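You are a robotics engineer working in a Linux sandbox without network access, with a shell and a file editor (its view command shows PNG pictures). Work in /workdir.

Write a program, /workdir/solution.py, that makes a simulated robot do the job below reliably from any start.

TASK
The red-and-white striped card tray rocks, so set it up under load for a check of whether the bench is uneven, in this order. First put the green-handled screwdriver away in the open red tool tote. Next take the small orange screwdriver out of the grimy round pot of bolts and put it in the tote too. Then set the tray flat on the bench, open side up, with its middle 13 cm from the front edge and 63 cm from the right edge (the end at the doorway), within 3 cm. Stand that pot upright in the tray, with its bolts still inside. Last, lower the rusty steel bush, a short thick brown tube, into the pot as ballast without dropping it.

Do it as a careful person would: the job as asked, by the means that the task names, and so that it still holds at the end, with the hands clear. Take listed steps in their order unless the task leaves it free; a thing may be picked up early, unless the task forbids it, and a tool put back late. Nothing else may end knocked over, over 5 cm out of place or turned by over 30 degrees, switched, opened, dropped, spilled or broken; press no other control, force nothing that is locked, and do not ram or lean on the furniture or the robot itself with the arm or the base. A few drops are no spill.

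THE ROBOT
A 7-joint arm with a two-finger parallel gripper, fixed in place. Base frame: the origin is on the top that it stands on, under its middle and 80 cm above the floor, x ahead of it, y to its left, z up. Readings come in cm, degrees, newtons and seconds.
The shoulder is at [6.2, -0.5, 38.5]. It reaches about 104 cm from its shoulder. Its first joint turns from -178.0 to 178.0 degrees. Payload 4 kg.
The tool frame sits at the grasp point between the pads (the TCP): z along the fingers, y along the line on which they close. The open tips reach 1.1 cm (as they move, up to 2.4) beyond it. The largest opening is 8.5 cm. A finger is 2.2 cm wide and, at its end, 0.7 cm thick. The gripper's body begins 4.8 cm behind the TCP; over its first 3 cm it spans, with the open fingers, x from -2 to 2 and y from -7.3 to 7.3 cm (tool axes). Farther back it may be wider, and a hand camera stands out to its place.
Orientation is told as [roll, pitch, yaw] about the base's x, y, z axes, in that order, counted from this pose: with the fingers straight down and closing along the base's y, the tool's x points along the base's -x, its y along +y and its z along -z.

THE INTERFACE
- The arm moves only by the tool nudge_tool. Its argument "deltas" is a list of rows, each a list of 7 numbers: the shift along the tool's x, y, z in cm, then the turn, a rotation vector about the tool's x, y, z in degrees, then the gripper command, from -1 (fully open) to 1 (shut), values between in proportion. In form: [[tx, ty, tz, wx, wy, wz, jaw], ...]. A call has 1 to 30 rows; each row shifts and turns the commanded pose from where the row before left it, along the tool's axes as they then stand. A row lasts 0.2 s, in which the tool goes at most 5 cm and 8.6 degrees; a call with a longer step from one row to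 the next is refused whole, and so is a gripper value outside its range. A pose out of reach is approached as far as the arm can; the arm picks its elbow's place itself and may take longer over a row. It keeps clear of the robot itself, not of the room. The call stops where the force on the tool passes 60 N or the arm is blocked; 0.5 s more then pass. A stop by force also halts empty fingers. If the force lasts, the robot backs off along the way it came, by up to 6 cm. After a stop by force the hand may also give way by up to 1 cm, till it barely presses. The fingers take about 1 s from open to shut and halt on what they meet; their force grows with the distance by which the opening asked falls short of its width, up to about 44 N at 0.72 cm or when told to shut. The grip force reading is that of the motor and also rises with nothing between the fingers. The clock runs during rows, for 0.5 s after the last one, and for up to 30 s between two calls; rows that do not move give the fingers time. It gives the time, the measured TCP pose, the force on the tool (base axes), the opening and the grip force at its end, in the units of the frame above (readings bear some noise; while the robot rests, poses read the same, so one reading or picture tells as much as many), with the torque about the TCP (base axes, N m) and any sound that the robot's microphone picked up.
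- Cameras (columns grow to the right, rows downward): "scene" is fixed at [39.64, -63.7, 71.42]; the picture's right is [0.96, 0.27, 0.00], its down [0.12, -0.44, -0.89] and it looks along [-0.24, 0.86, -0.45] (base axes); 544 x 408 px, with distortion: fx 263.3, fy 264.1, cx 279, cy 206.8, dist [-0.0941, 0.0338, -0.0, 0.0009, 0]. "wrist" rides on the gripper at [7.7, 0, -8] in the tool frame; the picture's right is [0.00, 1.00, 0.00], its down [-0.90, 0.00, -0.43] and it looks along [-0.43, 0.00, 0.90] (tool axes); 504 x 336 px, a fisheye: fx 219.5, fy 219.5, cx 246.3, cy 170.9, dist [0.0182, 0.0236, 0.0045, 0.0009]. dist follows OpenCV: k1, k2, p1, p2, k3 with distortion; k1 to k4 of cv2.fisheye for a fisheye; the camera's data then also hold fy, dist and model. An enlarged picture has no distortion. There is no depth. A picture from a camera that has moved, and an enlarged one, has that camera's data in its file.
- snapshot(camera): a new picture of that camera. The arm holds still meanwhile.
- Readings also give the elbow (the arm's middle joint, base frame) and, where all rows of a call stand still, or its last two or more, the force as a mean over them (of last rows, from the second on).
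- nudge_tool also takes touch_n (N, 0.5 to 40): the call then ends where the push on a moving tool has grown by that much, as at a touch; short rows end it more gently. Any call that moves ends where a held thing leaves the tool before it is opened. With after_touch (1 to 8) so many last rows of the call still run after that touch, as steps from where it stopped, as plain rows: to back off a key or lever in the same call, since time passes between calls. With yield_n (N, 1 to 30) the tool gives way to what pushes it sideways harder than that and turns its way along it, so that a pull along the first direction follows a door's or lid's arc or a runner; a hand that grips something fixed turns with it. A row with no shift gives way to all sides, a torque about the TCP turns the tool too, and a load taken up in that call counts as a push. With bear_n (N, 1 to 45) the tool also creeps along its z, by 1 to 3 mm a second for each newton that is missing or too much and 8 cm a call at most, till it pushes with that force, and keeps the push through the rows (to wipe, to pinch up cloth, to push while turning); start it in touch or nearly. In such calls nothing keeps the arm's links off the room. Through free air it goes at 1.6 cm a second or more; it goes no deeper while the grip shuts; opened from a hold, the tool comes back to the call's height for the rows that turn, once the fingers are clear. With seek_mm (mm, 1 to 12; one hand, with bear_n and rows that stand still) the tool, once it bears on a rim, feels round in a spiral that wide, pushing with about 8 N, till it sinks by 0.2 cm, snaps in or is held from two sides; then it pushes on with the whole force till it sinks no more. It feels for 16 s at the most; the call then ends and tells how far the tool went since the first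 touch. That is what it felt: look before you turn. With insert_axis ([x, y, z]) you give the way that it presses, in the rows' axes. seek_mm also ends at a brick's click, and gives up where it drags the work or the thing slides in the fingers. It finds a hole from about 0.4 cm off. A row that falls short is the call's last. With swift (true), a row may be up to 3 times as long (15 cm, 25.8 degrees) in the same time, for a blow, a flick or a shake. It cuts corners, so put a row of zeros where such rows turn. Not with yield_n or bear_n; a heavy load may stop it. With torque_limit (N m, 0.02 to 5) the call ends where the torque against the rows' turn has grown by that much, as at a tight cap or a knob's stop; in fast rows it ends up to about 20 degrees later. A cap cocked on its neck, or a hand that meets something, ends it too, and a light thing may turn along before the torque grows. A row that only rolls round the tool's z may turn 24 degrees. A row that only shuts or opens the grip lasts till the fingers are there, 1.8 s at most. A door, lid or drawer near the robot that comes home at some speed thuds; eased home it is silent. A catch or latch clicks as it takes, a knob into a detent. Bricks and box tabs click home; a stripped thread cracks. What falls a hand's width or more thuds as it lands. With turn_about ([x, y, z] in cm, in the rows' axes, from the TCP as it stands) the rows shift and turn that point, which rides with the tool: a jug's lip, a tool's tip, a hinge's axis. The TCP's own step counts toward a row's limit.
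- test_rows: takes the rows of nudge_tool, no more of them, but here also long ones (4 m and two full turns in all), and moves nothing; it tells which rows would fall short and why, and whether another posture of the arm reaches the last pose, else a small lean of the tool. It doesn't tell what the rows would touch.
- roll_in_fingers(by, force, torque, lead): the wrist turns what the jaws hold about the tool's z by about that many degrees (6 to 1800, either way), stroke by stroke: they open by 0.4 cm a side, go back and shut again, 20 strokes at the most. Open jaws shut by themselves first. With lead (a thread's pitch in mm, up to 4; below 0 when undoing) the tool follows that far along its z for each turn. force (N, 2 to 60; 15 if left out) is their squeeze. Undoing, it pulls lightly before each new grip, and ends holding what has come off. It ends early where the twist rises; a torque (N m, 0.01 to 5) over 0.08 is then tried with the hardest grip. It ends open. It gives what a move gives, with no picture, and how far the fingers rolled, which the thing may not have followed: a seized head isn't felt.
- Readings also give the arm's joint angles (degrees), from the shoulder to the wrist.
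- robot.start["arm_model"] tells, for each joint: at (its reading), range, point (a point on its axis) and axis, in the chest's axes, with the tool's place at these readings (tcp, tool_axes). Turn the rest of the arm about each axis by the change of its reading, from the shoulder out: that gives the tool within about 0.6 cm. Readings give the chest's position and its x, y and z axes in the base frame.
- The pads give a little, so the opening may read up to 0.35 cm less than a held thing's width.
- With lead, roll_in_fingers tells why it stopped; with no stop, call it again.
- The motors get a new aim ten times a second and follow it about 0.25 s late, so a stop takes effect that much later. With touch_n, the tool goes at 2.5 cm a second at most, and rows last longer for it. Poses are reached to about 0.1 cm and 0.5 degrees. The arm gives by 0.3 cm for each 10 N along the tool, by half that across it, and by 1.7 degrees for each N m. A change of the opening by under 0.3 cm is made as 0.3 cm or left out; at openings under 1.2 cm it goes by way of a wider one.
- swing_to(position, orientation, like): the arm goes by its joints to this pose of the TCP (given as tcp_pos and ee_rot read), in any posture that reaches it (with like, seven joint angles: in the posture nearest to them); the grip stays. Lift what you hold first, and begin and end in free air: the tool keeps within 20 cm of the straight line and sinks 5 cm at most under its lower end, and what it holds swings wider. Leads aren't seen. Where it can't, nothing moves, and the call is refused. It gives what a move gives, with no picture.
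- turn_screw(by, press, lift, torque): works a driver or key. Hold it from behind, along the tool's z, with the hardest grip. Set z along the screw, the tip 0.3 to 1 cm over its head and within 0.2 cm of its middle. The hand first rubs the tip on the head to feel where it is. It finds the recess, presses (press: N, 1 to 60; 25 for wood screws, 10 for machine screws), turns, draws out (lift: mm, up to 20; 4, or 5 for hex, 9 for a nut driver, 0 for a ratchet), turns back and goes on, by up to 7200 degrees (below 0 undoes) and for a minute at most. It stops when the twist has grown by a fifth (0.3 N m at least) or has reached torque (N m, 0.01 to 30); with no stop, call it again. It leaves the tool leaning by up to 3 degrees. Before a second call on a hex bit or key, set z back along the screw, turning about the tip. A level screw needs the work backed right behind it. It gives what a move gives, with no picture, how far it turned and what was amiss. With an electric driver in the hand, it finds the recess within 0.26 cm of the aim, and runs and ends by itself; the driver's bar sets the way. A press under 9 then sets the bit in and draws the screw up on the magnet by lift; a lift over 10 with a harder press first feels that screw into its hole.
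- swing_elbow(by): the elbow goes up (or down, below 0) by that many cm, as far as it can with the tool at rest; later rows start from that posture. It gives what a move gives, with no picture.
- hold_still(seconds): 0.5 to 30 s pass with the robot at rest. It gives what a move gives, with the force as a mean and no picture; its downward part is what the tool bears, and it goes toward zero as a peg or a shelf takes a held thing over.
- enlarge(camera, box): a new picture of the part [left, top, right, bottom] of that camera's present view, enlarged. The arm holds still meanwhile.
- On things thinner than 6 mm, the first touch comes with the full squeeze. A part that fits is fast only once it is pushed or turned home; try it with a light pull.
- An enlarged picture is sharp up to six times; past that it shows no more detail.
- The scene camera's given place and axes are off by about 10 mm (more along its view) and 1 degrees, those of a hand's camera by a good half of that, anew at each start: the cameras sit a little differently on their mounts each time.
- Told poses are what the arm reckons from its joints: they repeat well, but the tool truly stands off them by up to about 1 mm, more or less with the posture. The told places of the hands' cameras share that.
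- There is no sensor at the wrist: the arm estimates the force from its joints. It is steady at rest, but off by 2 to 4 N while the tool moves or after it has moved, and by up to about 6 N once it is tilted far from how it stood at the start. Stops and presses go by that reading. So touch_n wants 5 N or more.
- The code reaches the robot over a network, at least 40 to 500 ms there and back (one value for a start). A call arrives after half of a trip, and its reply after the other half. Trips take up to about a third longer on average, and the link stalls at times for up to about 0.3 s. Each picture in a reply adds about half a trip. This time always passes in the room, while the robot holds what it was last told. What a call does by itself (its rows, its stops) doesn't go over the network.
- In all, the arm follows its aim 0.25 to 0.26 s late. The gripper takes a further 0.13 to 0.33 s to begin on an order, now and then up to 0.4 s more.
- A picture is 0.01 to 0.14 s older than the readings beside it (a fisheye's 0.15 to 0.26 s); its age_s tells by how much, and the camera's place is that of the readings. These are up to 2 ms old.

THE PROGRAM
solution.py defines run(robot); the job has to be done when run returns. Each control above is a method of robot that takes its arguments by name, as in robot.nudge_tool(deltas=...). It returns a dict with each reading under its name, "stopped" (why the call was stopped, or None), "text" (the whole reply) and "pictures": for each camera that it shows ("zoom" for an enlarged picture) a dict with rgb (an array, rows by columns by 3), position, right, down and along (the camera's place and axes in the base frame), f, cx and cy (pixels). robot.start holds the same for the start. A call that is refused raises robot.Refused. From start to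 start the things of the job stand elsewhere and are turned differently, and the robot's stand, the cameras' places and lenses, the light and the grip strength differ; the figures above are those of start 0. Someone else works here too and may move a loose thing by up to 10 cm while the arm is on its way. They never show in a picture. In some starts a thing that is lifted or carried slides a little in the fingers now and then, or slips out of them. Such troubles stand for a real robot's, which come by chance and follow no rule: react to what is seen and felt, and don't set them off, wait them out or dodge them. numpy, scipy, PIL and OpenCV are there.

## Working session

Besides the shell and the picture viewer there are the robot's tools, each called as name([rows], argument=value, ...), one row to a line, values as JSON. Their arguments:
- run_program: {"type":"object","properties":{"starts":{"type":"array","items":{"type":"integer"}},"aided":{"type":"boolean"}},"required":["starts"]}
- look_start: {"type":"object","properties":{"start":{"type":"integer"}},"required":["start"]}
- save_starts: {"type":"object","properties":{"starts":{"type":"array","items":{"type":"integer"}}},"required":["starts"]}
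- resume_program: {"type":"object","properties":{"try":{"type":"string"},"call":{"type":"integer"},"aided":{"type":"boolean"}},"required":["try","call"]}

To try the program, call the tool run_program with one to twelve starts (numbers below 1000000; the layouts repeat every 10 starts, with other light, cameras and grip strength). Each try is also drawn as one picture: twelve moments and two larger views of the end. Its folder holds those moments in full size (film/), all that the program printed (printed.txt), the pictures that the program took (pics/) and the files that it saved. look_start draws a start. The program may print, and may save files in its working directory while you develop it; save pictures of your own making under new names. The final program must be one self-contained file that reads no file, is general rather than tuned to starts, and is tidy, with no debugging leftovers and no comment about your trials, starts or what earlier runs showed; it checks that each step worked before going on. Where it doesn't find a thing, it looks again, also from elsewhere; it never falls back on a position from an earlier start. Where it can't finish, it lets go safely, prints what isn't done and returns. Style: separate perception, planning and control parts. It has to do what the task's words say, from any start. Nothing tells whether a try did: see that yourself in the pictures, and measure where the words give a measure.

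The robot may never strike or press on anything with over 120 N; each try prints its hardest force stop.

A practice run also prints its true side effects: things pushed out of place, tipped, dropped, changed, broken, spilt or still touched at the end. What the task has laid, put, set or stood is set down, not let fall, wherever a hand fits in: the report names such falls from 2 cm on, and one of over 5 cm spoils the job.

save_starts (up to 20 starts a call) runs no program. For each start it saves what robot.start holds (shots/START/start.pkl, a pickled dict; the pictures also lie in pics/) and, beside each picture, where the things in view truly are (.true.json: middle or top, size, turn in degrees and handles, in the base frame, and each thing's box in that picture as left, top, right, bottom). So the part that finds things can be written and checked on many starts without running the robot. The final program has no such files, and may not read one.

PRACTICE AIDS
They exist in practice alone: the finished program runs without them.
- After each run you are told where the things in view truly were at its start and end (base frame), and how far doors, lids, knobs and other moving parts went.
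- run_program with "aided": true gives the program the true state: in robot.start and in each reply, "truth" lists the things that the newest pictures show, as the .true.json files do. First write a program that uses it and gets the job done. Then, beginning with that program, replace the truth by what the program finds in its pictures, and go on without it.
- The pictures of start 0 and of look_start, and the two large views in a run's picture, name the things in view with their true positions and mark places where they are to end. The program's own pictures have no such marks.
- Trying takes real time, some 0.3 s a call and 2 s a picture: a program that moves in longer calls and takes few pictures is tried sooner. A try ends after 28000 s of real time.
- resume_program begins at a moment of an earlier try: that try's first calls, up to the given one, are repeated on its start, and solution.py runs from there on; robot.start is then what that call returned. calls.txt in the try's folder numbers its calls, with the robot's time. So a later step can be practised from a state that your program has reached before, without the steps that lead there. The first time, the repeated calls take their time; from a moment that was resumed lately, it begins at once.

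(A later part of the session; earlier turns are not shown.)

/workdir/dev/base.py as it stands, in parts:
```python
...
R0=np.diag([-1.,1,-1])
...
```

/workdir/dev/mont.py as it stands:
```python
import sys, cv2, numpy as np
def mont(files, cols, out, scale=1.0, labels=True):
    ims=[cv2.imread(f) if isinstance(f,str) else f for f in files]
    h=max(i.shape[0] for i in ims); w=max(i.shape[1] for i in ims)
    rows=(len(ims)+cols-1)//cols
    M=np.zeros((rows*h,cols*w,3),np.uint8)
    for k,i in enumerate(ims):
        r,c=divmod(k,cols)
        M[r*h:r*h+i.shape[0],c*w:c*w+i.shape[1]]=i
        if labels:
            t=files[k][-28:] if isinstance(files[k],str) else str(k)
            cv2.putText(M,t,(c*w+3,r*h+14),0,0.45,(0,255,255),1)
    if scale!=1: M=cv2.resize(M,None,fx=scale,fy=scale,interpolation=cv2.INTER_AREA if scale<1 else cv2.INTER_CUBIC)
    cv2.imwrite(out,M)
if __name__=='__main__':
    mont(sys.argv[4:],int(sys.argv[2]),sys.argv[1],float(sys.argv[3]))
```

run_program(starts=[0,1,5,12], aided=true)

```text
start 0: the program ran to its end; ended at 61 s after 37 calls; force stops 0; side effects: none; picture: runs/005_start0/film.png
truly, at the start (base frame, cm): green screwdriver middle [15.9, 23.0, 2.5], turned 135.0 degrees; open red tool tote middle [64.5, 65.8, 9.0], turned 53.0 degrees; small orange screwdriver middle [45.3, 38.2, 3.1], turned 60.0 degrees; striped card tray middle [23.0, 15.9, 1.1], turned 135.0 degrees; bench front strip top [32.5, 33.9, 0.0], turned 45.0 degrees; grimy bolt pot middle [45.3, 38.2, 3.3], turned 45.0 degrees; striped card tray top [23.0, 15.9, 0.2], turned 135.0 degrees; rusty steel bush middle [20.6, 32.7, 3.3], turned 156.0 degrees
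truly, at the end (base frame, cm): green screwdriver middle [15.9, 23.0, 2.5], turned 135.0 degrees; open red tool tote middle [64.5, 65.8, 9.0], turned 53.0 degrees; small orange screwdriver middle [45.3, 38.2, 3.1], turned 60.0 degrees; striped card tray middle [23.0, 15.9, 1.1], turned 135.0 degrees; bench front strip top [32.5, 33.9, 0.0], turned 45.0 degrees; grimy bolt pot middle [45.3, 38.2, 3.3], turned 45.0 degrees; striped card tray top [23.0, 15.9, 0.2], turned 135.0 degrees; rusty steel bush middle [20.6, 32.7, 3.3], turned 156.0 degrees; cotton waste wad middle [-16.3, 15.1, 2.0]; floral cloth middle [0.3, 45.3, 0.4], its own corners [[-1.3, 17.6, 0.1], [26.9, 48.1, 0.1], [2.6, 72.3, 0.1], [-26.3, 41.2, 0.1]], 84% lying open
swing [46.93 25.07 48.  ] [31.25  5.17  0.   92.78 -0.11 57.06  0.27] 0.0 [46.92, 25.08, 48.0] [0.1, 24.9, -148.6] None 8.0 [29.1, 5.3, -2.6, 92.6, 0.5, 57.2, -0.4]
goj [26.25 26.78 38.66] [26.25, 26.76, 38.62] [-0.1, 10.2, -134.5] None 11.7 [38.8, -1.2, -14.7, 112.5, 1.2, 58.5, -8.5] F [0.9, 0.3, 0.8] w 8.5 0.0
goj [42.76 28.1  35.31] [42.72, 28.15, 35.35] [0.2, 19.9, -44.4] None 16.7 [13.6, 29.0, -18.1, 83.0, -10.9, 74.8, 109.0] F [-1.1, 0.2, 0.2] w 8.5 0.2
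goj [27.24 43.31 35.31] [27.2, 43.3, 35.34] [0.0, 19.9, 135.4] None 24.5 [91.9, 34.1, 30.3, 76.1, 2.3, 80.6, -110.3] F [0.5, -0.5, 1.3] w 8.5 0.1
goj [41.61 58.86 35.58] [41.55, 58.9, 35.5] [-7.4, 37.4, -176.7] None 28.2 [85.2, 41.1, 25.2, 71.0, 18.3, 48.3, -72.9] F [0.7, 1.2, 0.5] w 8.5 0.2
goj [58.02 42.78 35.58] [58.08, 42.75, 35.55] [7.3, 37.4, -92.1] None 33.3 [9.5, 39.7, -31.8, 77.3, -10.3, 40.1, 61.7] F [0.2, 2.0, 1.0] w 8.5 0.1
goj [43.48 39.23 22.  ] [43.61, 39.15, 21.95] [-0.1, 0.4, 150.6] None 39.0 [55.1, 41.8, 15.5, 82.1, -11.8, 57.6, -66.4] F [-0.1, 1.7, 1.0] w 8.5 0.0
goj [38.41 39.77 22.  ] [38.43, 39.78, 22.02] [19.6, 4.9, -133.6] None 43.4 [68.0, 39.1, 8.7, 90.7, 18.6, 52.4, -27.3] F [1.6, 0.7, 0.4] w 8.5 0.0
goj [19.14 31.21 22.  ] [19.1, 31.15, 21.91] [0.0, 0.3, -134.3] None 46.7 [63.3, 20.6, -4.7, 122.3, 2.8, 36.9, -24.3] F [1.5, 0.8, 0.0] w 8.5 0.0
goj [26.47 26.94 22.  ] [26.42, 26.96, 21.99] [0.0, 19.8, -44.5] None 51.7 [3.6, 30.2, -42.6, 121.8, 0.3, 36.3, 93.1] F [-1.2, 1.3, -0.7] w 8.5 0.0
goj [24.04 14.88 22.34] [24.08, 14.84, 22.31] [0.3, 0.5, -44.4] None 54.5 [8.0, 12.1, -34.9, 138.2, 12.0, 32.1, 83.2] F [0.7, 1.8, 0.1] w 8.5 0.1
goj [21.98 14.86 22.34] [21.93, 14.82, 22.25] [0.1, 0.3, -134.4] None 59.2 [27.0, 8.3, -17.3, 141.2, 4.9, 30.7, -2.8] F [0.2, 1.4, 0.4] w 8.5 0.0

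start 1: the program ran to its end; ended at 57 s after 37 calls; force stops 0; side effects: none; picture: runs/005_start1/film.png
truly, at the start (base frame, cm): green screwdriver middle [42.4, 9.4, 2.5], turned 90.0 degrees; open red tool tote middle [88.0, 1.0, 9.0], turned 0.0 degrees; small orange screwdriver middle [59.1, -5.0, 3.1], turned 15.0 degrees; striped card tray middle [42.4, -0.6, 1.1], turned 90.0 degrees; bench front strip top [47.0, 1.0, 0.0], turned 0.0 degrees; grimy bolt pot middle [59.0, -5.0, 3.3], turned 0.0 degrees; striped card tray top [42.4, -0.6, 0.2], turned 90.0 degrees; rusty steel bush middle [61.0, 5.5, 3.3], turned 165.0 degrees
truly, at the end (base frame, cm): green screwdriver middle [42.4, 9.4, 2.5], turned 90.0 degrees; open red tool tote middle [88.0, 1.0, 9.0], turned 0.0 degrees; small orange screwdriver middle [59.1, -5.0, 3.1], turned 15.0 degrees; striped card tray middle [42.4, -0.6, 1.1], turned 90.0 degrees; bench front strip top [47.0, 1.0, 0.0], turned 0.0 degrees; grimy bolt pot middle [59.0, -5.0, 3.3], turned 0.0 degrees; striped card tray top [42.4, -0.6, 0.2], turned 90.0 degrees; rusty steel bush middle [61.0, 5.5, 3.3], turned 165.0 degrees; dark bolt middle [57.5, -5.0, 1.2], turned 4.0 degrees; dark bolt middle [57.9, -6.8, 1.2], turned 0.0 degrees; dark bolt middle [59.1, -3.3, 1.2], turned -3.0 degrees; thread tape spool middle [64.0, 19.5, 1.3], turned 10.0 degrees; floral cloth middle [32.2, 31.8, 0.4], its own corners [[11.6, 13.4, 0.1], [53.0, 14.9, 0.1], [53.0, 49.3, 0.1], [10.6, 47.7, 0.1]], 84% lying open; black-lidded gas reducer middle [66.7, 33.3, 5.8], turned -102.0 degrees; teal solenoid coil middle [75.2, 19.5, 2.5], turned -35.0 degrees
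swing [ 47.1  -24.79  48.  ] [-31.34   5.18   0.    92.75  -0.12  57.07   0.3 ] 0.0 [47.05, -24.79, 47.98] [0.1, 24.9, 148.9] None 7.9 [-25.1, 5.0, 6.9, 92.9, -0.9, 57.2, 1.0]
goj [37.5   0.43 38.66] [37.51, 0.42, 38.67] [0.1, 10.2, -179.4] None 11.4 [-9.6, -4.3, -9.5, 115.3, -0.8, 58.7, 1.0] F [-0.7, -2.1, 1.3] w 8.52 0.0
goj [ 50.12 -10.3   35.31] [50.18, -10.23, 35.28] [-0.2, 20.3, -89.2] None 15.9 [-38.2, 29.8, -20.6, 82.4, -9.1, 76.9, 113.0] F [-0.1, -0.2, 2.4] w 8.52 0.0
goj [49.87 11.43 35.31] [49.86, 11.45, 35.24] [-0.2, 20.3, 90.6] None 23.2 [43.1, 28.9, 25.8, 84.1, 7.3, 76.1, -111.0] F [-0.9, -1.9, -0.4] w 8.52 0.1
goj [66.89 12.25 35.58] [66.87, 12.24, 35.51] [-7.3, 37.1, 138.3] None 26.5 [39.1, 31.5, 21.0, 87.5, 28.1, 42.2, -80.1] F [-0.1, -0.9, 0.6] w 8.52 0.0
goj [ 67.15 -10.73  35.58] [67.17, -10.7, 35.52] [7.8, 37.4, -136.5] None 31.0 [-50.8, 38.3, -44.7, 86.1, -3.7, 38.2, 62.5] F [0.4, -2.2, 1.2] w 8.52 0.0
goj [58.44 -2.99 22.  ] [58.49, -3.02, 22.03] [-0.2, 0.1, 105.2] None 36.4 [0.7, 39.4, 7.0, 85.7, -5.4, 55.0, -67.0] F [1.0, 1.4, 0.8] w 8.52 0.1
goj [55.23  0.98 22.  ] [55.19, 1.01, 22.04] [19.1, 5.0, -178.5] None 40.5 [13.6, 35.9, 0.4, 97.0, 26.0, 49.4, -30.1] F [0.3, -1.8, -0.3] w 8.52 0.0
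goj [58.91  5.48 22.  ] [58.96, 5.43, 21.89] [0.2, 0.1, -179.4] None 43.0 [-0.8, 41.1, -11.5, 83.7, 9.3, 56.1, -12.5] F [1.4, -1.5, 1.2] w 8.52 0.0
goj [61.09 -2.72 22.  ] [61.08, -2.66, 22.0] [-0.1, 20.1, -89.1] None 47.5 [-35.9, 54.8, -46.2, 74.9, 18.0, 64.0, 86.7] F [1.8, 1.0, 1.0] w 8.52 0.0
goj [42.42 -2.06 22.34] [42.44, -2.05, 22.33] [0.1, 0.0, -89.4] None 51.0 [-32.6, 28.6, -39.9, 116.2, 26.2, 44.1, 67.5] F [1.0, 0.2, -0.9] w 8.52 0.0
goj [40.94 -0.62 22.34] [41.06, -0.63, 22.33] [0.0, -0.1, -179.3] None 55.4 [-13.9, 22.5, -16.3, 119.2, 9.6, 39.7, -8.0] F [-0.3, -0.6, 1.4] w 8.52 0.0

start 5: the program ran to its end; ended at 55 s after 37 calls; force stops 0; side effects: none; picture: runs/005_start5/film.png
truly, at the start (base frame, cm): green screwdriver middle [33.2, 7.9, 2.5], turned 90.0 degrees; open red tool tote middle [93.2, -1.0, 9.0], turned 172.0 degrees; small orange screwdriver middle [59.1, -5.0, 3.1], turned 15.0 degrees; striped card tray middle [33.2, -2.1, 1.1], turned 90.0 degrees; bench front strip top [47.0, 1.0, 0.0], turned 0.0 degrees; grimy bolt pot middle [59.0, -5.0, 3.3], turned 0.0 degrees; striped card tray top [33.2, -2.1, 0.2], turned 90.0 degrees; rusty steel bush middle [44.6, 8.8, 3.3], turned 115.0 degrees
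truly, at the end (base frame, cm): green screwdriver middle [33.2, 7.9, 2.5], turned 90.0 degrees; open red tool tote middle [93.2, -1.0, 9.0], turned 172.0 degrees; small orange screwdriver middle [59.1, -5.0, 3.1], turned 15.0 degrees; striped card tray middle [33.2, -2.1, 1.1], turned 90.0 degrees; bench front strip top [47.0, 1.0, 0.0], turned 0.0 degrees; grimy bolt pot middle [59.0, -5.0, 3.3], turned 0.0 degrees; striped card tray top [33.2, -2.1, 0.2], turned 90.0 degrees; rusty steel bush middle [44.6, 8.8, 3.3], turned 115.0 degrees; dark bolt middle [57.5, -5.0, 1.2], turned 4.0 degrees; dark bolt middle [57.9, -6.8, 1.2], turned 0.0 degrees; dark bolt middle [59.1, -3.3, 1.2], turned -3.0 degrees; floral cloth middle [32.2, 31.8, 0.4], its own corners [[11.6, 13.4, 0.1], [53.0, 14.9, 0.1], [53.0, 49.3, 0.1], [10.6, 47.7, 0.1]], 84% lying open; thread tape spool middle [64.0, 19.5, 1.3], turned 10.0 degrees
swing [ 51.06 -16.53  48.  ] [-20.37   5.17   0.    92.72  -0.1   57.12   0.26] 0.0 [51.04, -16.56, 48.06] [-0.1, 24.9, 159.6] None 7.9 [-18.9, 5.2, 1.8, 92.6, -0.4, 57.3, 0.3]
goj [37.5  -0.4  38.66] [37.46, -0.38, 38.61] [-0.1, 10.2, 179.6] None 11.0 [-9.8, -4.3, -8.0, 115.5, -1.1, 58.7, 1.9] F [1.3, 1.6, -1.3] w 8.53 0.1
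goj [ 49.88 -11.4   35.31] [49.85, -11.44, 35.36] [-0.1, 19.7, -90.5] None 15.5 [-33.9, 28.4, -11.4, 82.9, -13.0, 77.4, 116.7] F [-1.2, 0.2, 0.9] w 8.53 0.0
goj [50.11 10.33 35.31] [50.09, 10.25, 35.27] [-0.3, 20.2, 89.3] None 22.8 [46.4, 29.8, 33.8, 84.6, 3.5, 75.6, -107.1] F [0.3, 0.8, -2.4] w 8.53 0.0
goj [72.34 10.71 35.58] [72.34, 10.73, 35.49] [-7.7, 37.3, 136.7] None 26.3 [36.7, 37.8, 26.0, 77.3, 18.2, 43.5, -70.4] F [1.6, 0.6, -1.3] w 8.53 0.2
goj [ 72.1  -12.26  35.58] [72.14, -12.2, 35.72] [7.8, 37.4, -137.9] None 30.8 [-40.4, 40.3, -31.0, 75.6, -12.6, 43.0, 67.2] F [-0.5, 0.9, -0.5] w 8.53 0.1
goj [58.48 -2.98 22.  ] [58.49, -2.96, 21.97] [-0.1, 0.4, 104.4] None 36.1 [6.9, 39.9, 16.9, 86.1, -12.6, 55.7, -62.3] F [1.1, 1.1, -0.4] w 8.53 0.0
goj [55.37  1.06 22.  ] [55.32, 1.08, 21.97] [19.2, 5.0, -179.7] None 40.2 [19.7, 36.3, 9.7, 96.6, 19.0, 48.2, -25.3] F [0.9, -0.2, -3.0] w 8.53 0.1
goj [42.51  8.82 22.  ] [42.47, 8.86, 22.04] [0.2, -0.1, 179.4] None 42.9 [11.3, 24.2, -3.0, 115.3, 2.1, 40.7, -16.3] F [0.4, -0.2, -0.3] w 8.53 0.0
goj [44.51  0.58 22.  ] [44.54, 0.56, 22.0] [0.1, 20.5, -90.3] None 47.4 [-43.6, 35.5, -41.1, 111.6, 3.1, 42.8, 95.0] F [-1.4, 0.7, 1.5] w 8.53 0.0
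goj [33.18 -3.56 22.34] [33.18, -3.55, 22.4] [0.1, 0.1, -90.8] None 50.0 [-34.7, 16.5, -32.2, 131.7, 14.9, 35.1, 80.4] F [0.7, 1.2, 1.0] w 8.53 0.1
goj [31.74 -2.08 22.34] [31.68, -2.1, 22.29] [0.3, 0.3, 179.4] None 54.3 [-13.6, 12.2, -10.5, 135.2, 4.7, 32.6, -1.3] F [0.5, 0.7, 0.7] w 8.53 0.0

start 12: the program ran to its end; ended at 59 s after 37 calls; force stops 0; side effects: none; picture: runs/005_start12/film.png
truly, at the start (base frame, cm): green screwdriver middle [14.3, 25.7, 2.5], turned 135.0 degrees; open red tool tote middle [61.5, 62.9, 9.0], turned 45.0 degrees; small orange screwdriver middle [45.4, 38.2, 3.1], turned 60.0 degrees; striped card tray middle [21.4, 18.6, 1.1], turned 135.0 degrees; bench front strip top [32.5, 33.9, 0.0], turned 45.0 degrees; grimy bolt pot middle [45.3, 38.2, 3.3], turned 45.0 degrees; striped card tray top [21.4, 18.6, 0.2], turned 135.0 degrees; rusty steel bush middle [31.7, 47.5, 3.3], turned -135.0 degrees
truly, at the end (base frame, cm): green screwdriver middle [14.3, 25.7, 2.5], turned 135.0 degrees; open red tool tote middle [61.5, 62.9, 9.0], turned 45.0 degrees; small orange screwdriver middle [45.4, 38.2, 3.1], turned 60.0 degrees; striped card tray middle [21.4, 18.6, 1.1], turned 135.0 degrees; bench front strip top [32.5, 33.9, 0.0], turned 45.0 degrees; grimy bolt pot middle [45.3, 38.2, 3.3], turned 45.0 degrees; striped card tray top [21.4, 18.6, 0.2], turned 135.0 degrees; rusty steel bush middle [31.7, 47.5, 3.3], turned -135.0 degrees; floral cloth middle [0.3, 45.3, 0.4], its own corners [[-1.2, 17.6, 0.1], [26.9, 48.1, 0.1], [2.6, 72.3, 0.1], [-26.3, 41.2, 0.1]], 84% lying open; cotton waste wad middle [-16.3, 15.1, 2.0]
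swing [ 6.52 48.   48.  ] [89.17  5.15  0.   92.81 -0.1  57.05  0.25] 0.0 [6.5, 47.99, 48.0] [0.2, 25.0, -90.6] None 5.2 [84.6, 5.3, -5.2, 92.6, 0.9, 57.1, -0.7]
goj [26.22 26.81 38.66] [26.15, 26.91, 38.62] [-0.4, 9.8, -134.4] None 9.8 [64.2, -1.6, 10.1, 112.9, 1.5, 58.9, -9.2] F [0.2, 1.1, -0.7] w 8.52 0.1
goj [42.73 28.15 35.31] [42.69, 28.11, 35.39] [0.0, 19.8, -44.3] None 14.7 [28.8, 27.5, 5.8, 83.6, -21.4, 77.8, 118.4] F [-0.2, 1.6, -2.2] w 8.52 0.0
goj [27.18 43.35 35.31] [27.26, 43.27, 35.21] [0.0, 20.1, 135.8] None 23.1 [105.0, 40.7, 57.5, 77.0, -13.7, 81.7, -96.0] F [1.7, 1.5, -0.6] w 8.52 0.0
goj [38.62 55.93 35.58] [38.62, 55.87, 35.68] [-7.5, 37.4, -177.2] None 26.9 [101.4, 41.5, 49.8, 80.3, -2.0, 44.1, -60.5] F [0.1, -1.7, -1.4] w 8.52 0.1
goj [55.05 39.87 35.58] [55.09, 40.03, 35.48] [7.6, 37.8, -91.5] None 31.7 [17.3, 31.8, -13.0, 86.9, -34.0, 40.5, 81.1] F [-1.2, -0.5, -0.6] w 8.52 0.1
goj [43.48 39.22 22.  ] [43.6, 39.17, 21.98] [0.2, 0.3, 150.8] None 37.5 [64.0, 44.1, 31.9, 82.1, -24.5, 60.9, -56.7] F [0.8, 2.0, -0.4] w 8.52 0.1
goj [38.41 39.76 22.  ] [38.3, 39.8, 21.96] [19.2, 5.0, -133.7] None 41.9 [77.7, 40.3, 24.6, 91.5, 5.4, 50.4, -16.5] F [0.3, -0.7, -0.9] w 8.52 0.2
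goj [30.24 46.01 22.  ] [30.25, 46.05, 22.19] [-0.2, 0.2, -134.4] None 44.7 [69.2, 38.8, 11.9, 87.1, -9.2, 54.9, -9.0] F [0.1, 0.3, -1.4] w 8.52 0.0
goj [37.58 41.75 22.  ] [37.57, 41.74, 21.99] [0.1, 19.7, -44.4] None 49.5 [27.2, 43.1, -24.1, 87.1, -4.4, 52.5, 93.0] F [-0.7, 1.0, -2.0] w 8.52 0.1
goj [22.45 17.58 22.34] [22.56, 17.48, 22.33] [0.1, 0.2, -43.8] None 53.1 [30.0, 11.1, -18.3, 137.4, 6.1, 32.1, 83.1] F [1.3, 1.5, -0.6] w 8.52 0.0
goj [20.38 17.55 22.34] [20.36, 17.61, 22.38] [0.0, 0.3, -134.7] None 57.8 [47.5, 8.5, -3.4, 139.9, 1.0, 31.3, -6.4] F [-0.8, 2.0, 0.0] w 8.52 0.1
```

```bash
cd /workdir; python3 dev/mont.py view/a.png 6 0.62 runs/005_start0/pics/*zoom*.png runs/005_start5/pics/*zoom*.png runs/005_start12/pics/*zoom*.png
```

```text
(no output)
```

View /workdir/view/a.png

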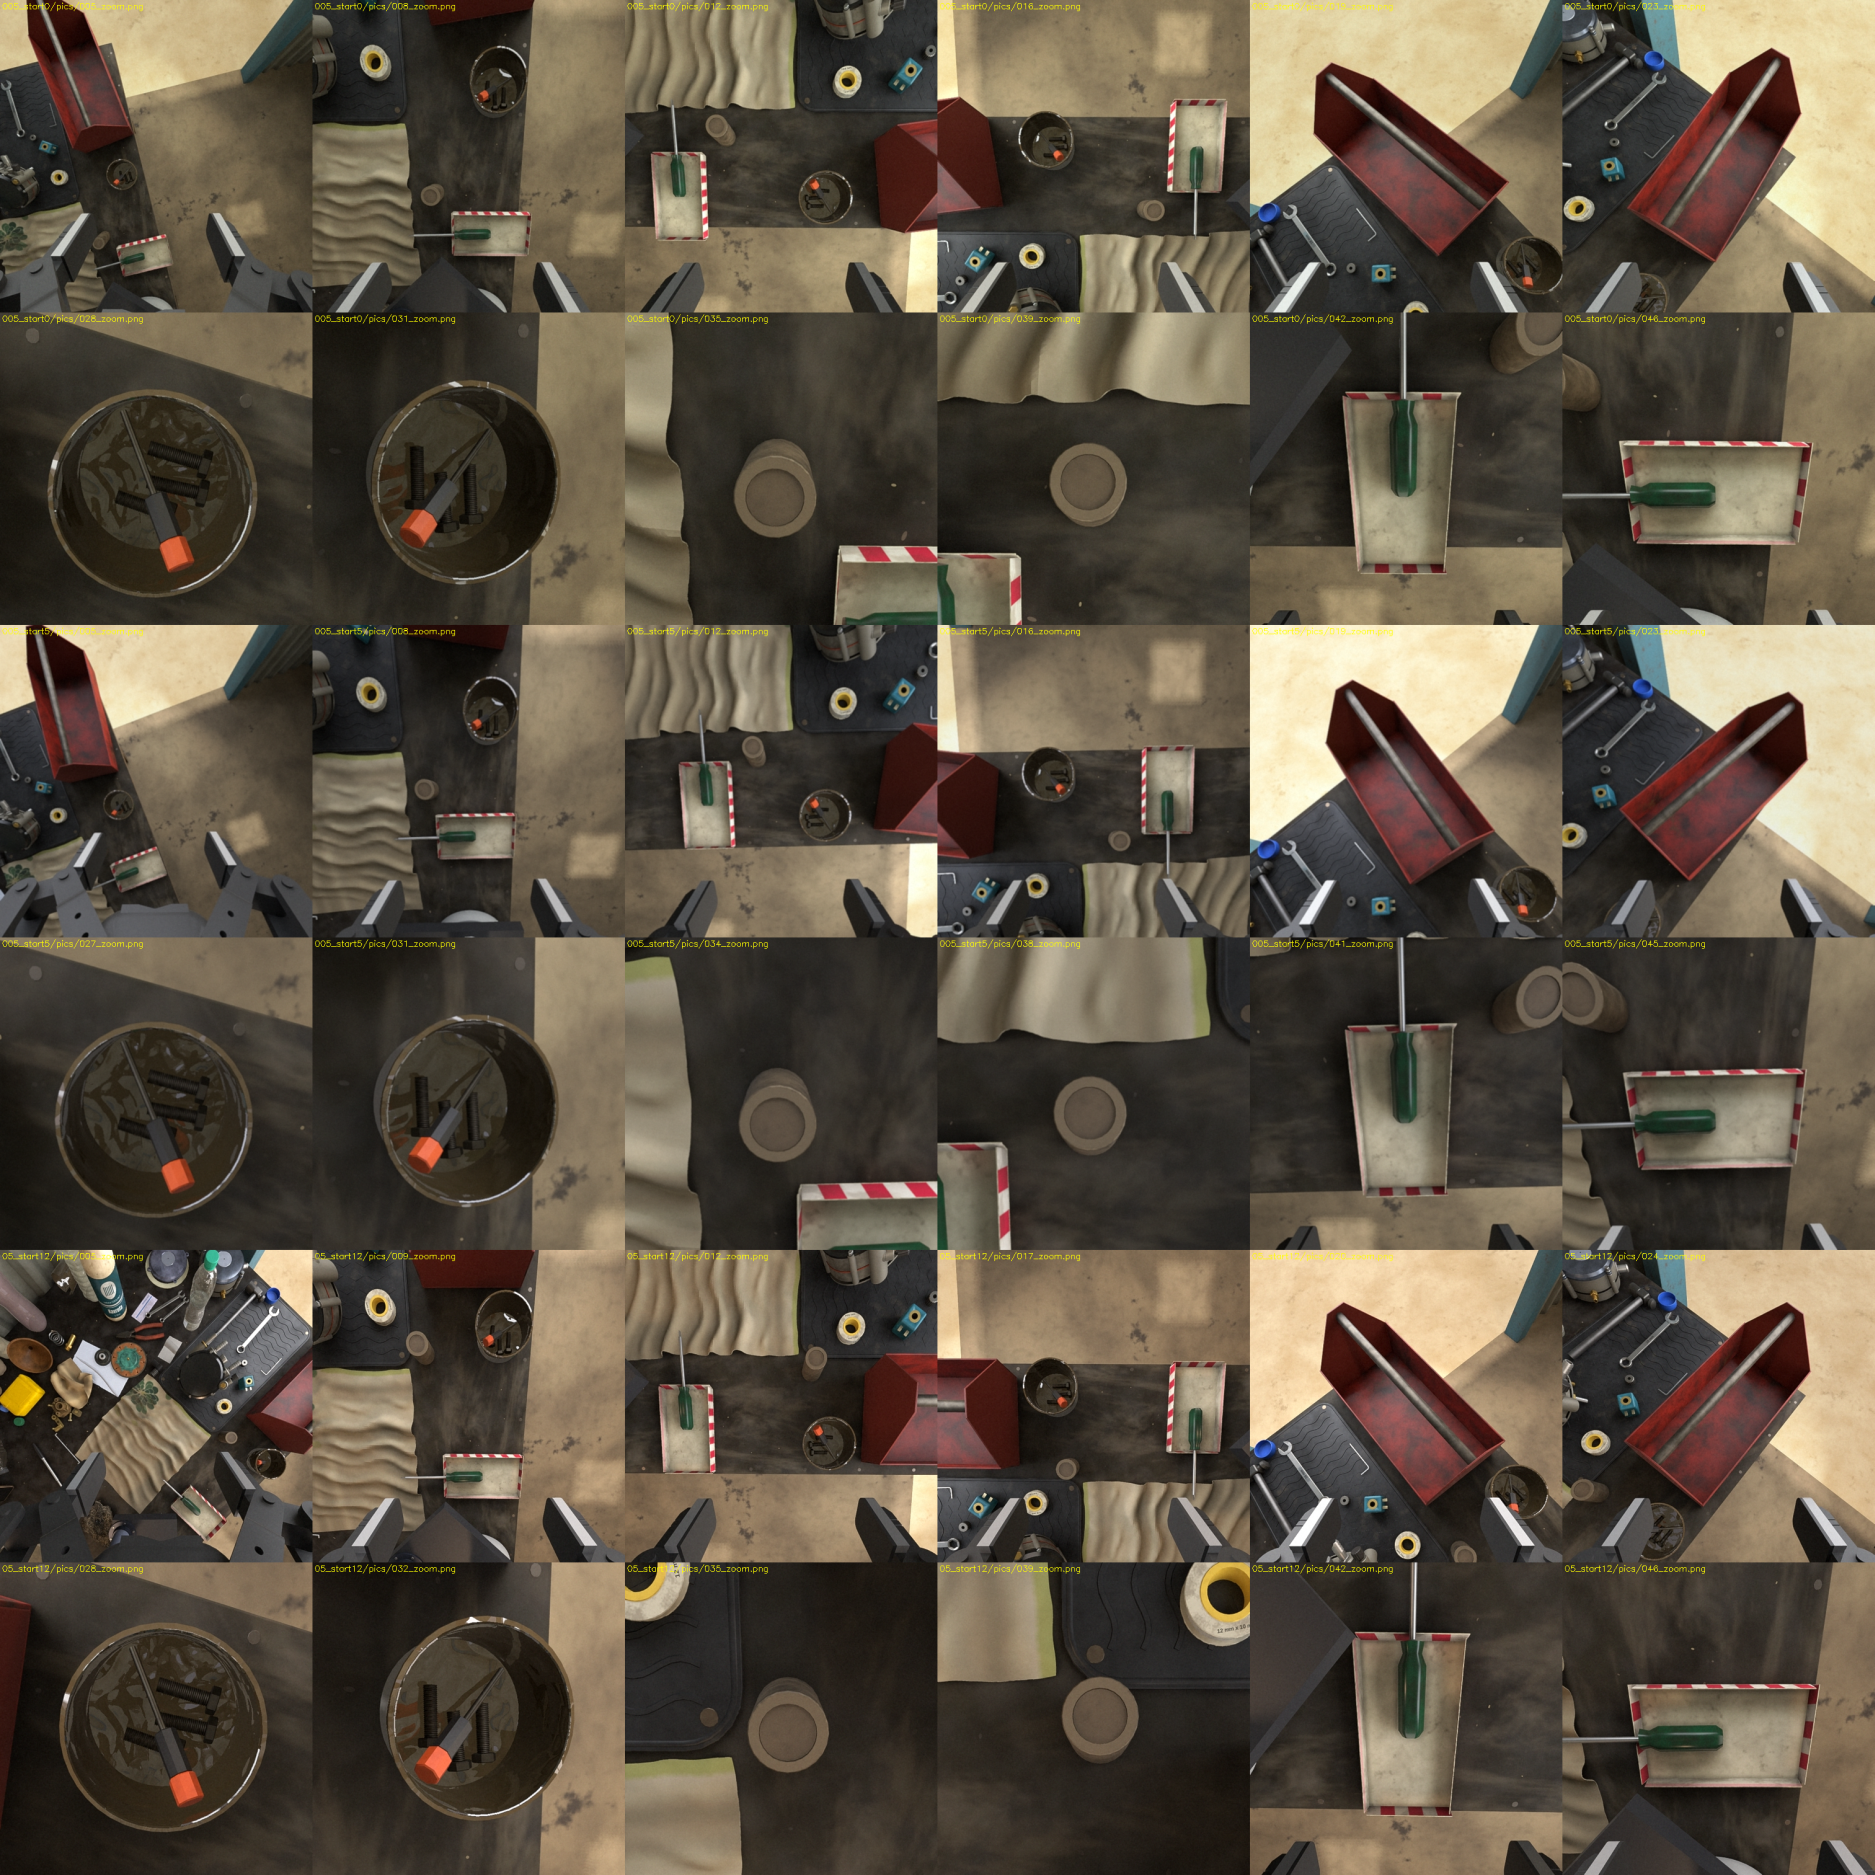

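```bash
cd /workdir; cat > dev/cal.py <<'E'
import sys; sys.path.insert(0,'dev')
from base import *
import cv2, time
from scipy.optimize import least_squares
class View:
    def __init__(s,c):
        s.rgb=c['rgb']; s.f=c['f']; s.c=np.array([c['cx'],c['cy']]); s.p0=np.array(c['position'],float)
        s.R0=Ro.from_matrix(np.c_[c['right'],c['down'],c['along']]).as_matrix(); s.set(np.zeros(6))
    def set(s,x):
        s.R=s.R0@Ro.from_rotvec(x[3:6],degrees=True).as_matrix(); s.p=s.p0+s.R0@x[:3]
    def proj(s,P):
        d=(np.asarray(P)-s.p)@s.R; return s.c+s.f*d[...,:2]/d[...,2:]
    def ray(s,u):
        u=np.asarray(u,float); d=np.concatenate([(u-s.c)/s.f,np.ones(u.shape[:-1]+(1,))],-1)@s.R.T
        return d/np.linalg.norm(d,axis=-1,keepdims=True)
    def plane(s,u,z):
        d=s.ray(u); return s.p+d*((z-s.p[2])/d[...,2:])
def feats(v):
    g=cv2.cvtColor(v.rgb,cv2.COLOR_RGB2GRAY); g=(255*(g/255.)**0.6).astype('u1')
    k,d=cv2.SIFT_create(2500,contrastThreshold=0.01,enable_precise_upscale=True).detectAndCompute(g,None)
    d=np.sqrt(d/d.sum(1,keepdims=True))
    return np.array([x.pt for x in k]),d,np.array([x.size for x in k])
def epi(a,b,ua,ub):
    ra,rb=a.ray(ua),b.ray(ub); t=b.p-a.p; t=t/np.linalg.norm(t)
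    na,nb=np.cross(t,ra),np.cross(t,rb)
    return np.sum(na*rb,1)/np.sqrt(np.sum(na*na,1)/b.f**2+np.sum(nb*nb,1)/a.f**2)
def calibrate(V,verbose=True):
    F=[feats(v) for v in V]; M=[]
    for i in range(len(V)):
        for j in range(i):
            m=cv2.BFMatcher().knnMatch(F[i][1],F[j][1],k=2)
            m=[a for a,b in m if a.distance<0.8*b.distance]
            if not m: continue
            ua=F[i][0][[a.queryIdx for a in m]]; ub=F[j][0][[a.trainIdx for a in m]]
            ok=(np.abs(epi(V[i],V[j],ua,ub))<0.06*V[i].f)&(np.linalg.norm(ua-ub,axis=1)>8)
            if ok.sum()>5: M.append((i,j,ua[ok],ub[ok]))
    def res(x):
        for v in V: v.set(x); v.c=v.c0+(x[6:8] if len(x)>6 else 0)
        return np.concatenate([epi(V[i],V[j],a,b) for i,j,a,b in M]+[x[:3]/0.5,x[3:6]/0.6])
    for v in V: v.c0=v.c.copy()
    x=np.zeros(6)
    for sc in (4,1.5,0.5):
        r=least_squares(res,x,loss='cauchy',f_scale=sc); x=r.x
    e=res(x)
    if verbose: print([(i,j,len(a)) for i,j,a,b in M],'inl',(np.abs(e)<1).sum(),len(e),'med',np.median(np.abs(e)),'sd',np.sqrt(np.diag(np.linalg.inv(r.jac.T@r.jac)))*.4)
    return x
def load(run):
    L=pickle.load(open(f'runs/{run}/log.pkl','rb'))
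    L=[l for l in L if 'model' not in l[1]]
    return [View(l[1]) for l in L],L
if __name__=='__main__':
  np.set_printoptions(precision=3)
  for st in (0,1,5,12):
    V,L=load(f'005_start{st}')
    t=time.time(); x=calibrate(V[:6]); print(st,x,time.time()-t)
    for v in V: v.set(np.zeros(6))
    x=calibrate(V,False); print(st,x)
    pickle.dump(x,open(f'runs/005_start{st}/cal.pkl','wb'))
E
python3 dev/cal.py
```

```text
[(1, 0, 107), (2, 0, 137), (2, 1, 212), (3, 0, 97), (3, 1, 182), (3, 2, 188), (4, 0, 37), (4, 2, 15), (4, 3, 39), (5, 0, 74), (5, 1, 13), (5, 2, 20), (5, 3, 24), (5, 4, 82)] inl 992 1233 med 0.304378974712752 sd [0.012 0.022 0.049 0.02  0.012 0.018]
0 [ 0.568 -0.187  0.086 -0.093 -0.37   0.151] 0.8500339984893799
0 [ 0.574 -0.188  0.112 -0.087 -0.375  0.131]
[(1, 0, 107), (2, 0, 112), (2, 1, 185), (3, 0, 95), (3, 1, 191), (3, 2, 178), (4, 0, 13), (4, 1, 11), (4, 2, 14), (4, 3, 33), (5, 0, 48), (5, 1, 17), (5, 2, 33), (5, 3, 23), (5, 4, 65)] inl 967 1131 med 0.2457892395603399 sd [0.012 0.022 0.045 0.02  0.012 0.017]
1 [ 0.033  0.064  0.079 -0.81   0.256 -0.229] 0.6041245460510254
1 [ 0.02   0.033  0.03  -0.838  0.264 -0.236]
[(1, 0, 87), (2, 0, 186), (2, 1, 236), (3, 0, 97), (3, 1, 197), (3, 2, 190), (4, 0, 52), (4, 1, 15), (4, 2, 27), (4, 3, 40), (5, 0, 77), (5, 1, 16), (5, 2, 44), (5, 3, 31), (5, 4, 91)] inl 1117 1392 med 0.3158534955943214 sd [0.011 0.022 0.05  0.019 0.01  0.015]
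5 [ 0.17   0.025 -1.887  0.021  0.205  0.61 ] 0.8438591957092285
5 [ 0.156  0.017 -1.843  0.007  0.209  0.637]
[(1, 0, 57), (2, 0, 39), (2, 1, 185), (3, 0, 46), (3, 1, 162), (3, 2, 155), (4, 0, 27), (4, 1, 16), (4, 2, 22), (4, 3, 32), (5, 0, 17), (5, 1, 10), (5, 2, 36), (5, 3, 17), (5, 4, 70)] inl 729 897 med 0.3050903395263698 sd [0.01  0.029 0.044 0.032 0.011 0.017]
12 [-0.063  0.629  0.001 -0.114 -0.389  0.284] 0.8636527061462402
12 [-0.072  0.565 -0.06  -0.18  -0.384  0.276]
```

```bash
cd /workdir; cat > dev/m2.py <<'E'
import sys; sys.path.insert(0,'dev')
from cal import *
from mont import mont
V,L=load('005_start1'); x=pickle.load(open('runs/005_start1/cal.pkl','rb'))
for v in V: v.set(x)
def rect(v,o,a,b,ra,rb,s,step=1):
    u,w=np.meshgrid(np.arange(ra[0],ra[1],1/s),np.arange(rb[0],rb[1],1/s))
    P=np.array(o)+u[...,None]*np.array(a)+w[...,None]*np.array(b); q=v.proj(P).astype('f4')
    im=cv2.remap(v.rgb[...,::-1].copy(),q[...,0],q[...,1],cv2.INTER_CUBIC); im=(255*(im/255.)**0.6).astype('u1')
    for k in np.arange(np.ceil(ra[0]),ra[1],step):
        for m in np.arange(np.ceil(rb[0]),rb[1],step):
            cv2.circle(im,(int(round((k-ra[0])*s)),int(round((m-rb[0])*s))),1,(0,255,255) if k==0 or m==0 else (255,255,0),-1)
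    return im
X,Y,Z=np.eye(3)
out=[rect(V[6],[59,-5,6.6],X,-Y,(-6,6),(-6,6),40),rect(V[6],[59,-5,0.4],X,-Y,(-6,6),(-6,6),40),rect(V[8],[61,5.5,6.6],X,-Y,(-4,4),(-4,4),60),
     rect(V[10],[42.4,-.6,2.1],Y,X,(-12,12),(-12,12),20),rect(V[11],[42.4,-.6,0.2],Y,X,(-12,12),(-12,12),20),rect(V[2],[42.4,9.4,2.5],Y,X,(-12,12),(-12,12),20)]
d=np.array([np.sin(np.radians(15)),-np.cos(np.radians(15)),0]); ax=d*np.sin(np.radians(58))-Z*np.cos(np.radians(58)); n=np.cross(Z,d)
out+=[rect(V[6],[59.1,-5,3.1],ax,n,(-6,6),(-6,6),40),rect(V[7],[59.1,-5,3.1],ax,n,(-6,6),(-6,6),40),rect(V[7],[59,-5,0],X,-Y,(-6,6),(-6,6),40)]
mont(out,3,'view/a.png')
def tote(v,H=9,T=18,Wt=2,Lh=20,zb=16.3,rb=1.1):
    im=cv2.resize(v.rgb[...,::-1],None,fx=1.5,fy=1.5)
    def line(a,b,col=(0,255,0)):
        p=v.proj(np.array([a,b])+[88,1,0])*1.5+.25; cv2.line(im,tuple((p[0]*16).astype(int)),tuple((p[1]*16).astype(int)),col,1,cv2.LINE_AA,4)
    g=[(-10,0),(-10,H),(-Wt,T),(Wt,T),(10,H),(10,0)]
    for s in(-1,1):
        for i in range(6): line((s*Lh,*g[i]),(s*Lh,*g[(i+1)%6]))
        line((-Lh,s*10,H),(Lh,s*10,H)); line((-Lh,s*10,0),(Lh,s*10,0))
        c=v.p-[88,1,zb]; n=np.cross(c,X); n/=np.linalg.norm(n)
        line(np.array([-Lh,0,zb])+s*rb*n,np.array([Lh,0,zb])+s*rb*n,(255,255,0))
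    return im
mont([tote(V[4]),tote(V[5])],2,'view/b.png')
E
python3 dev/m2.py
```

```text
(no output)
```

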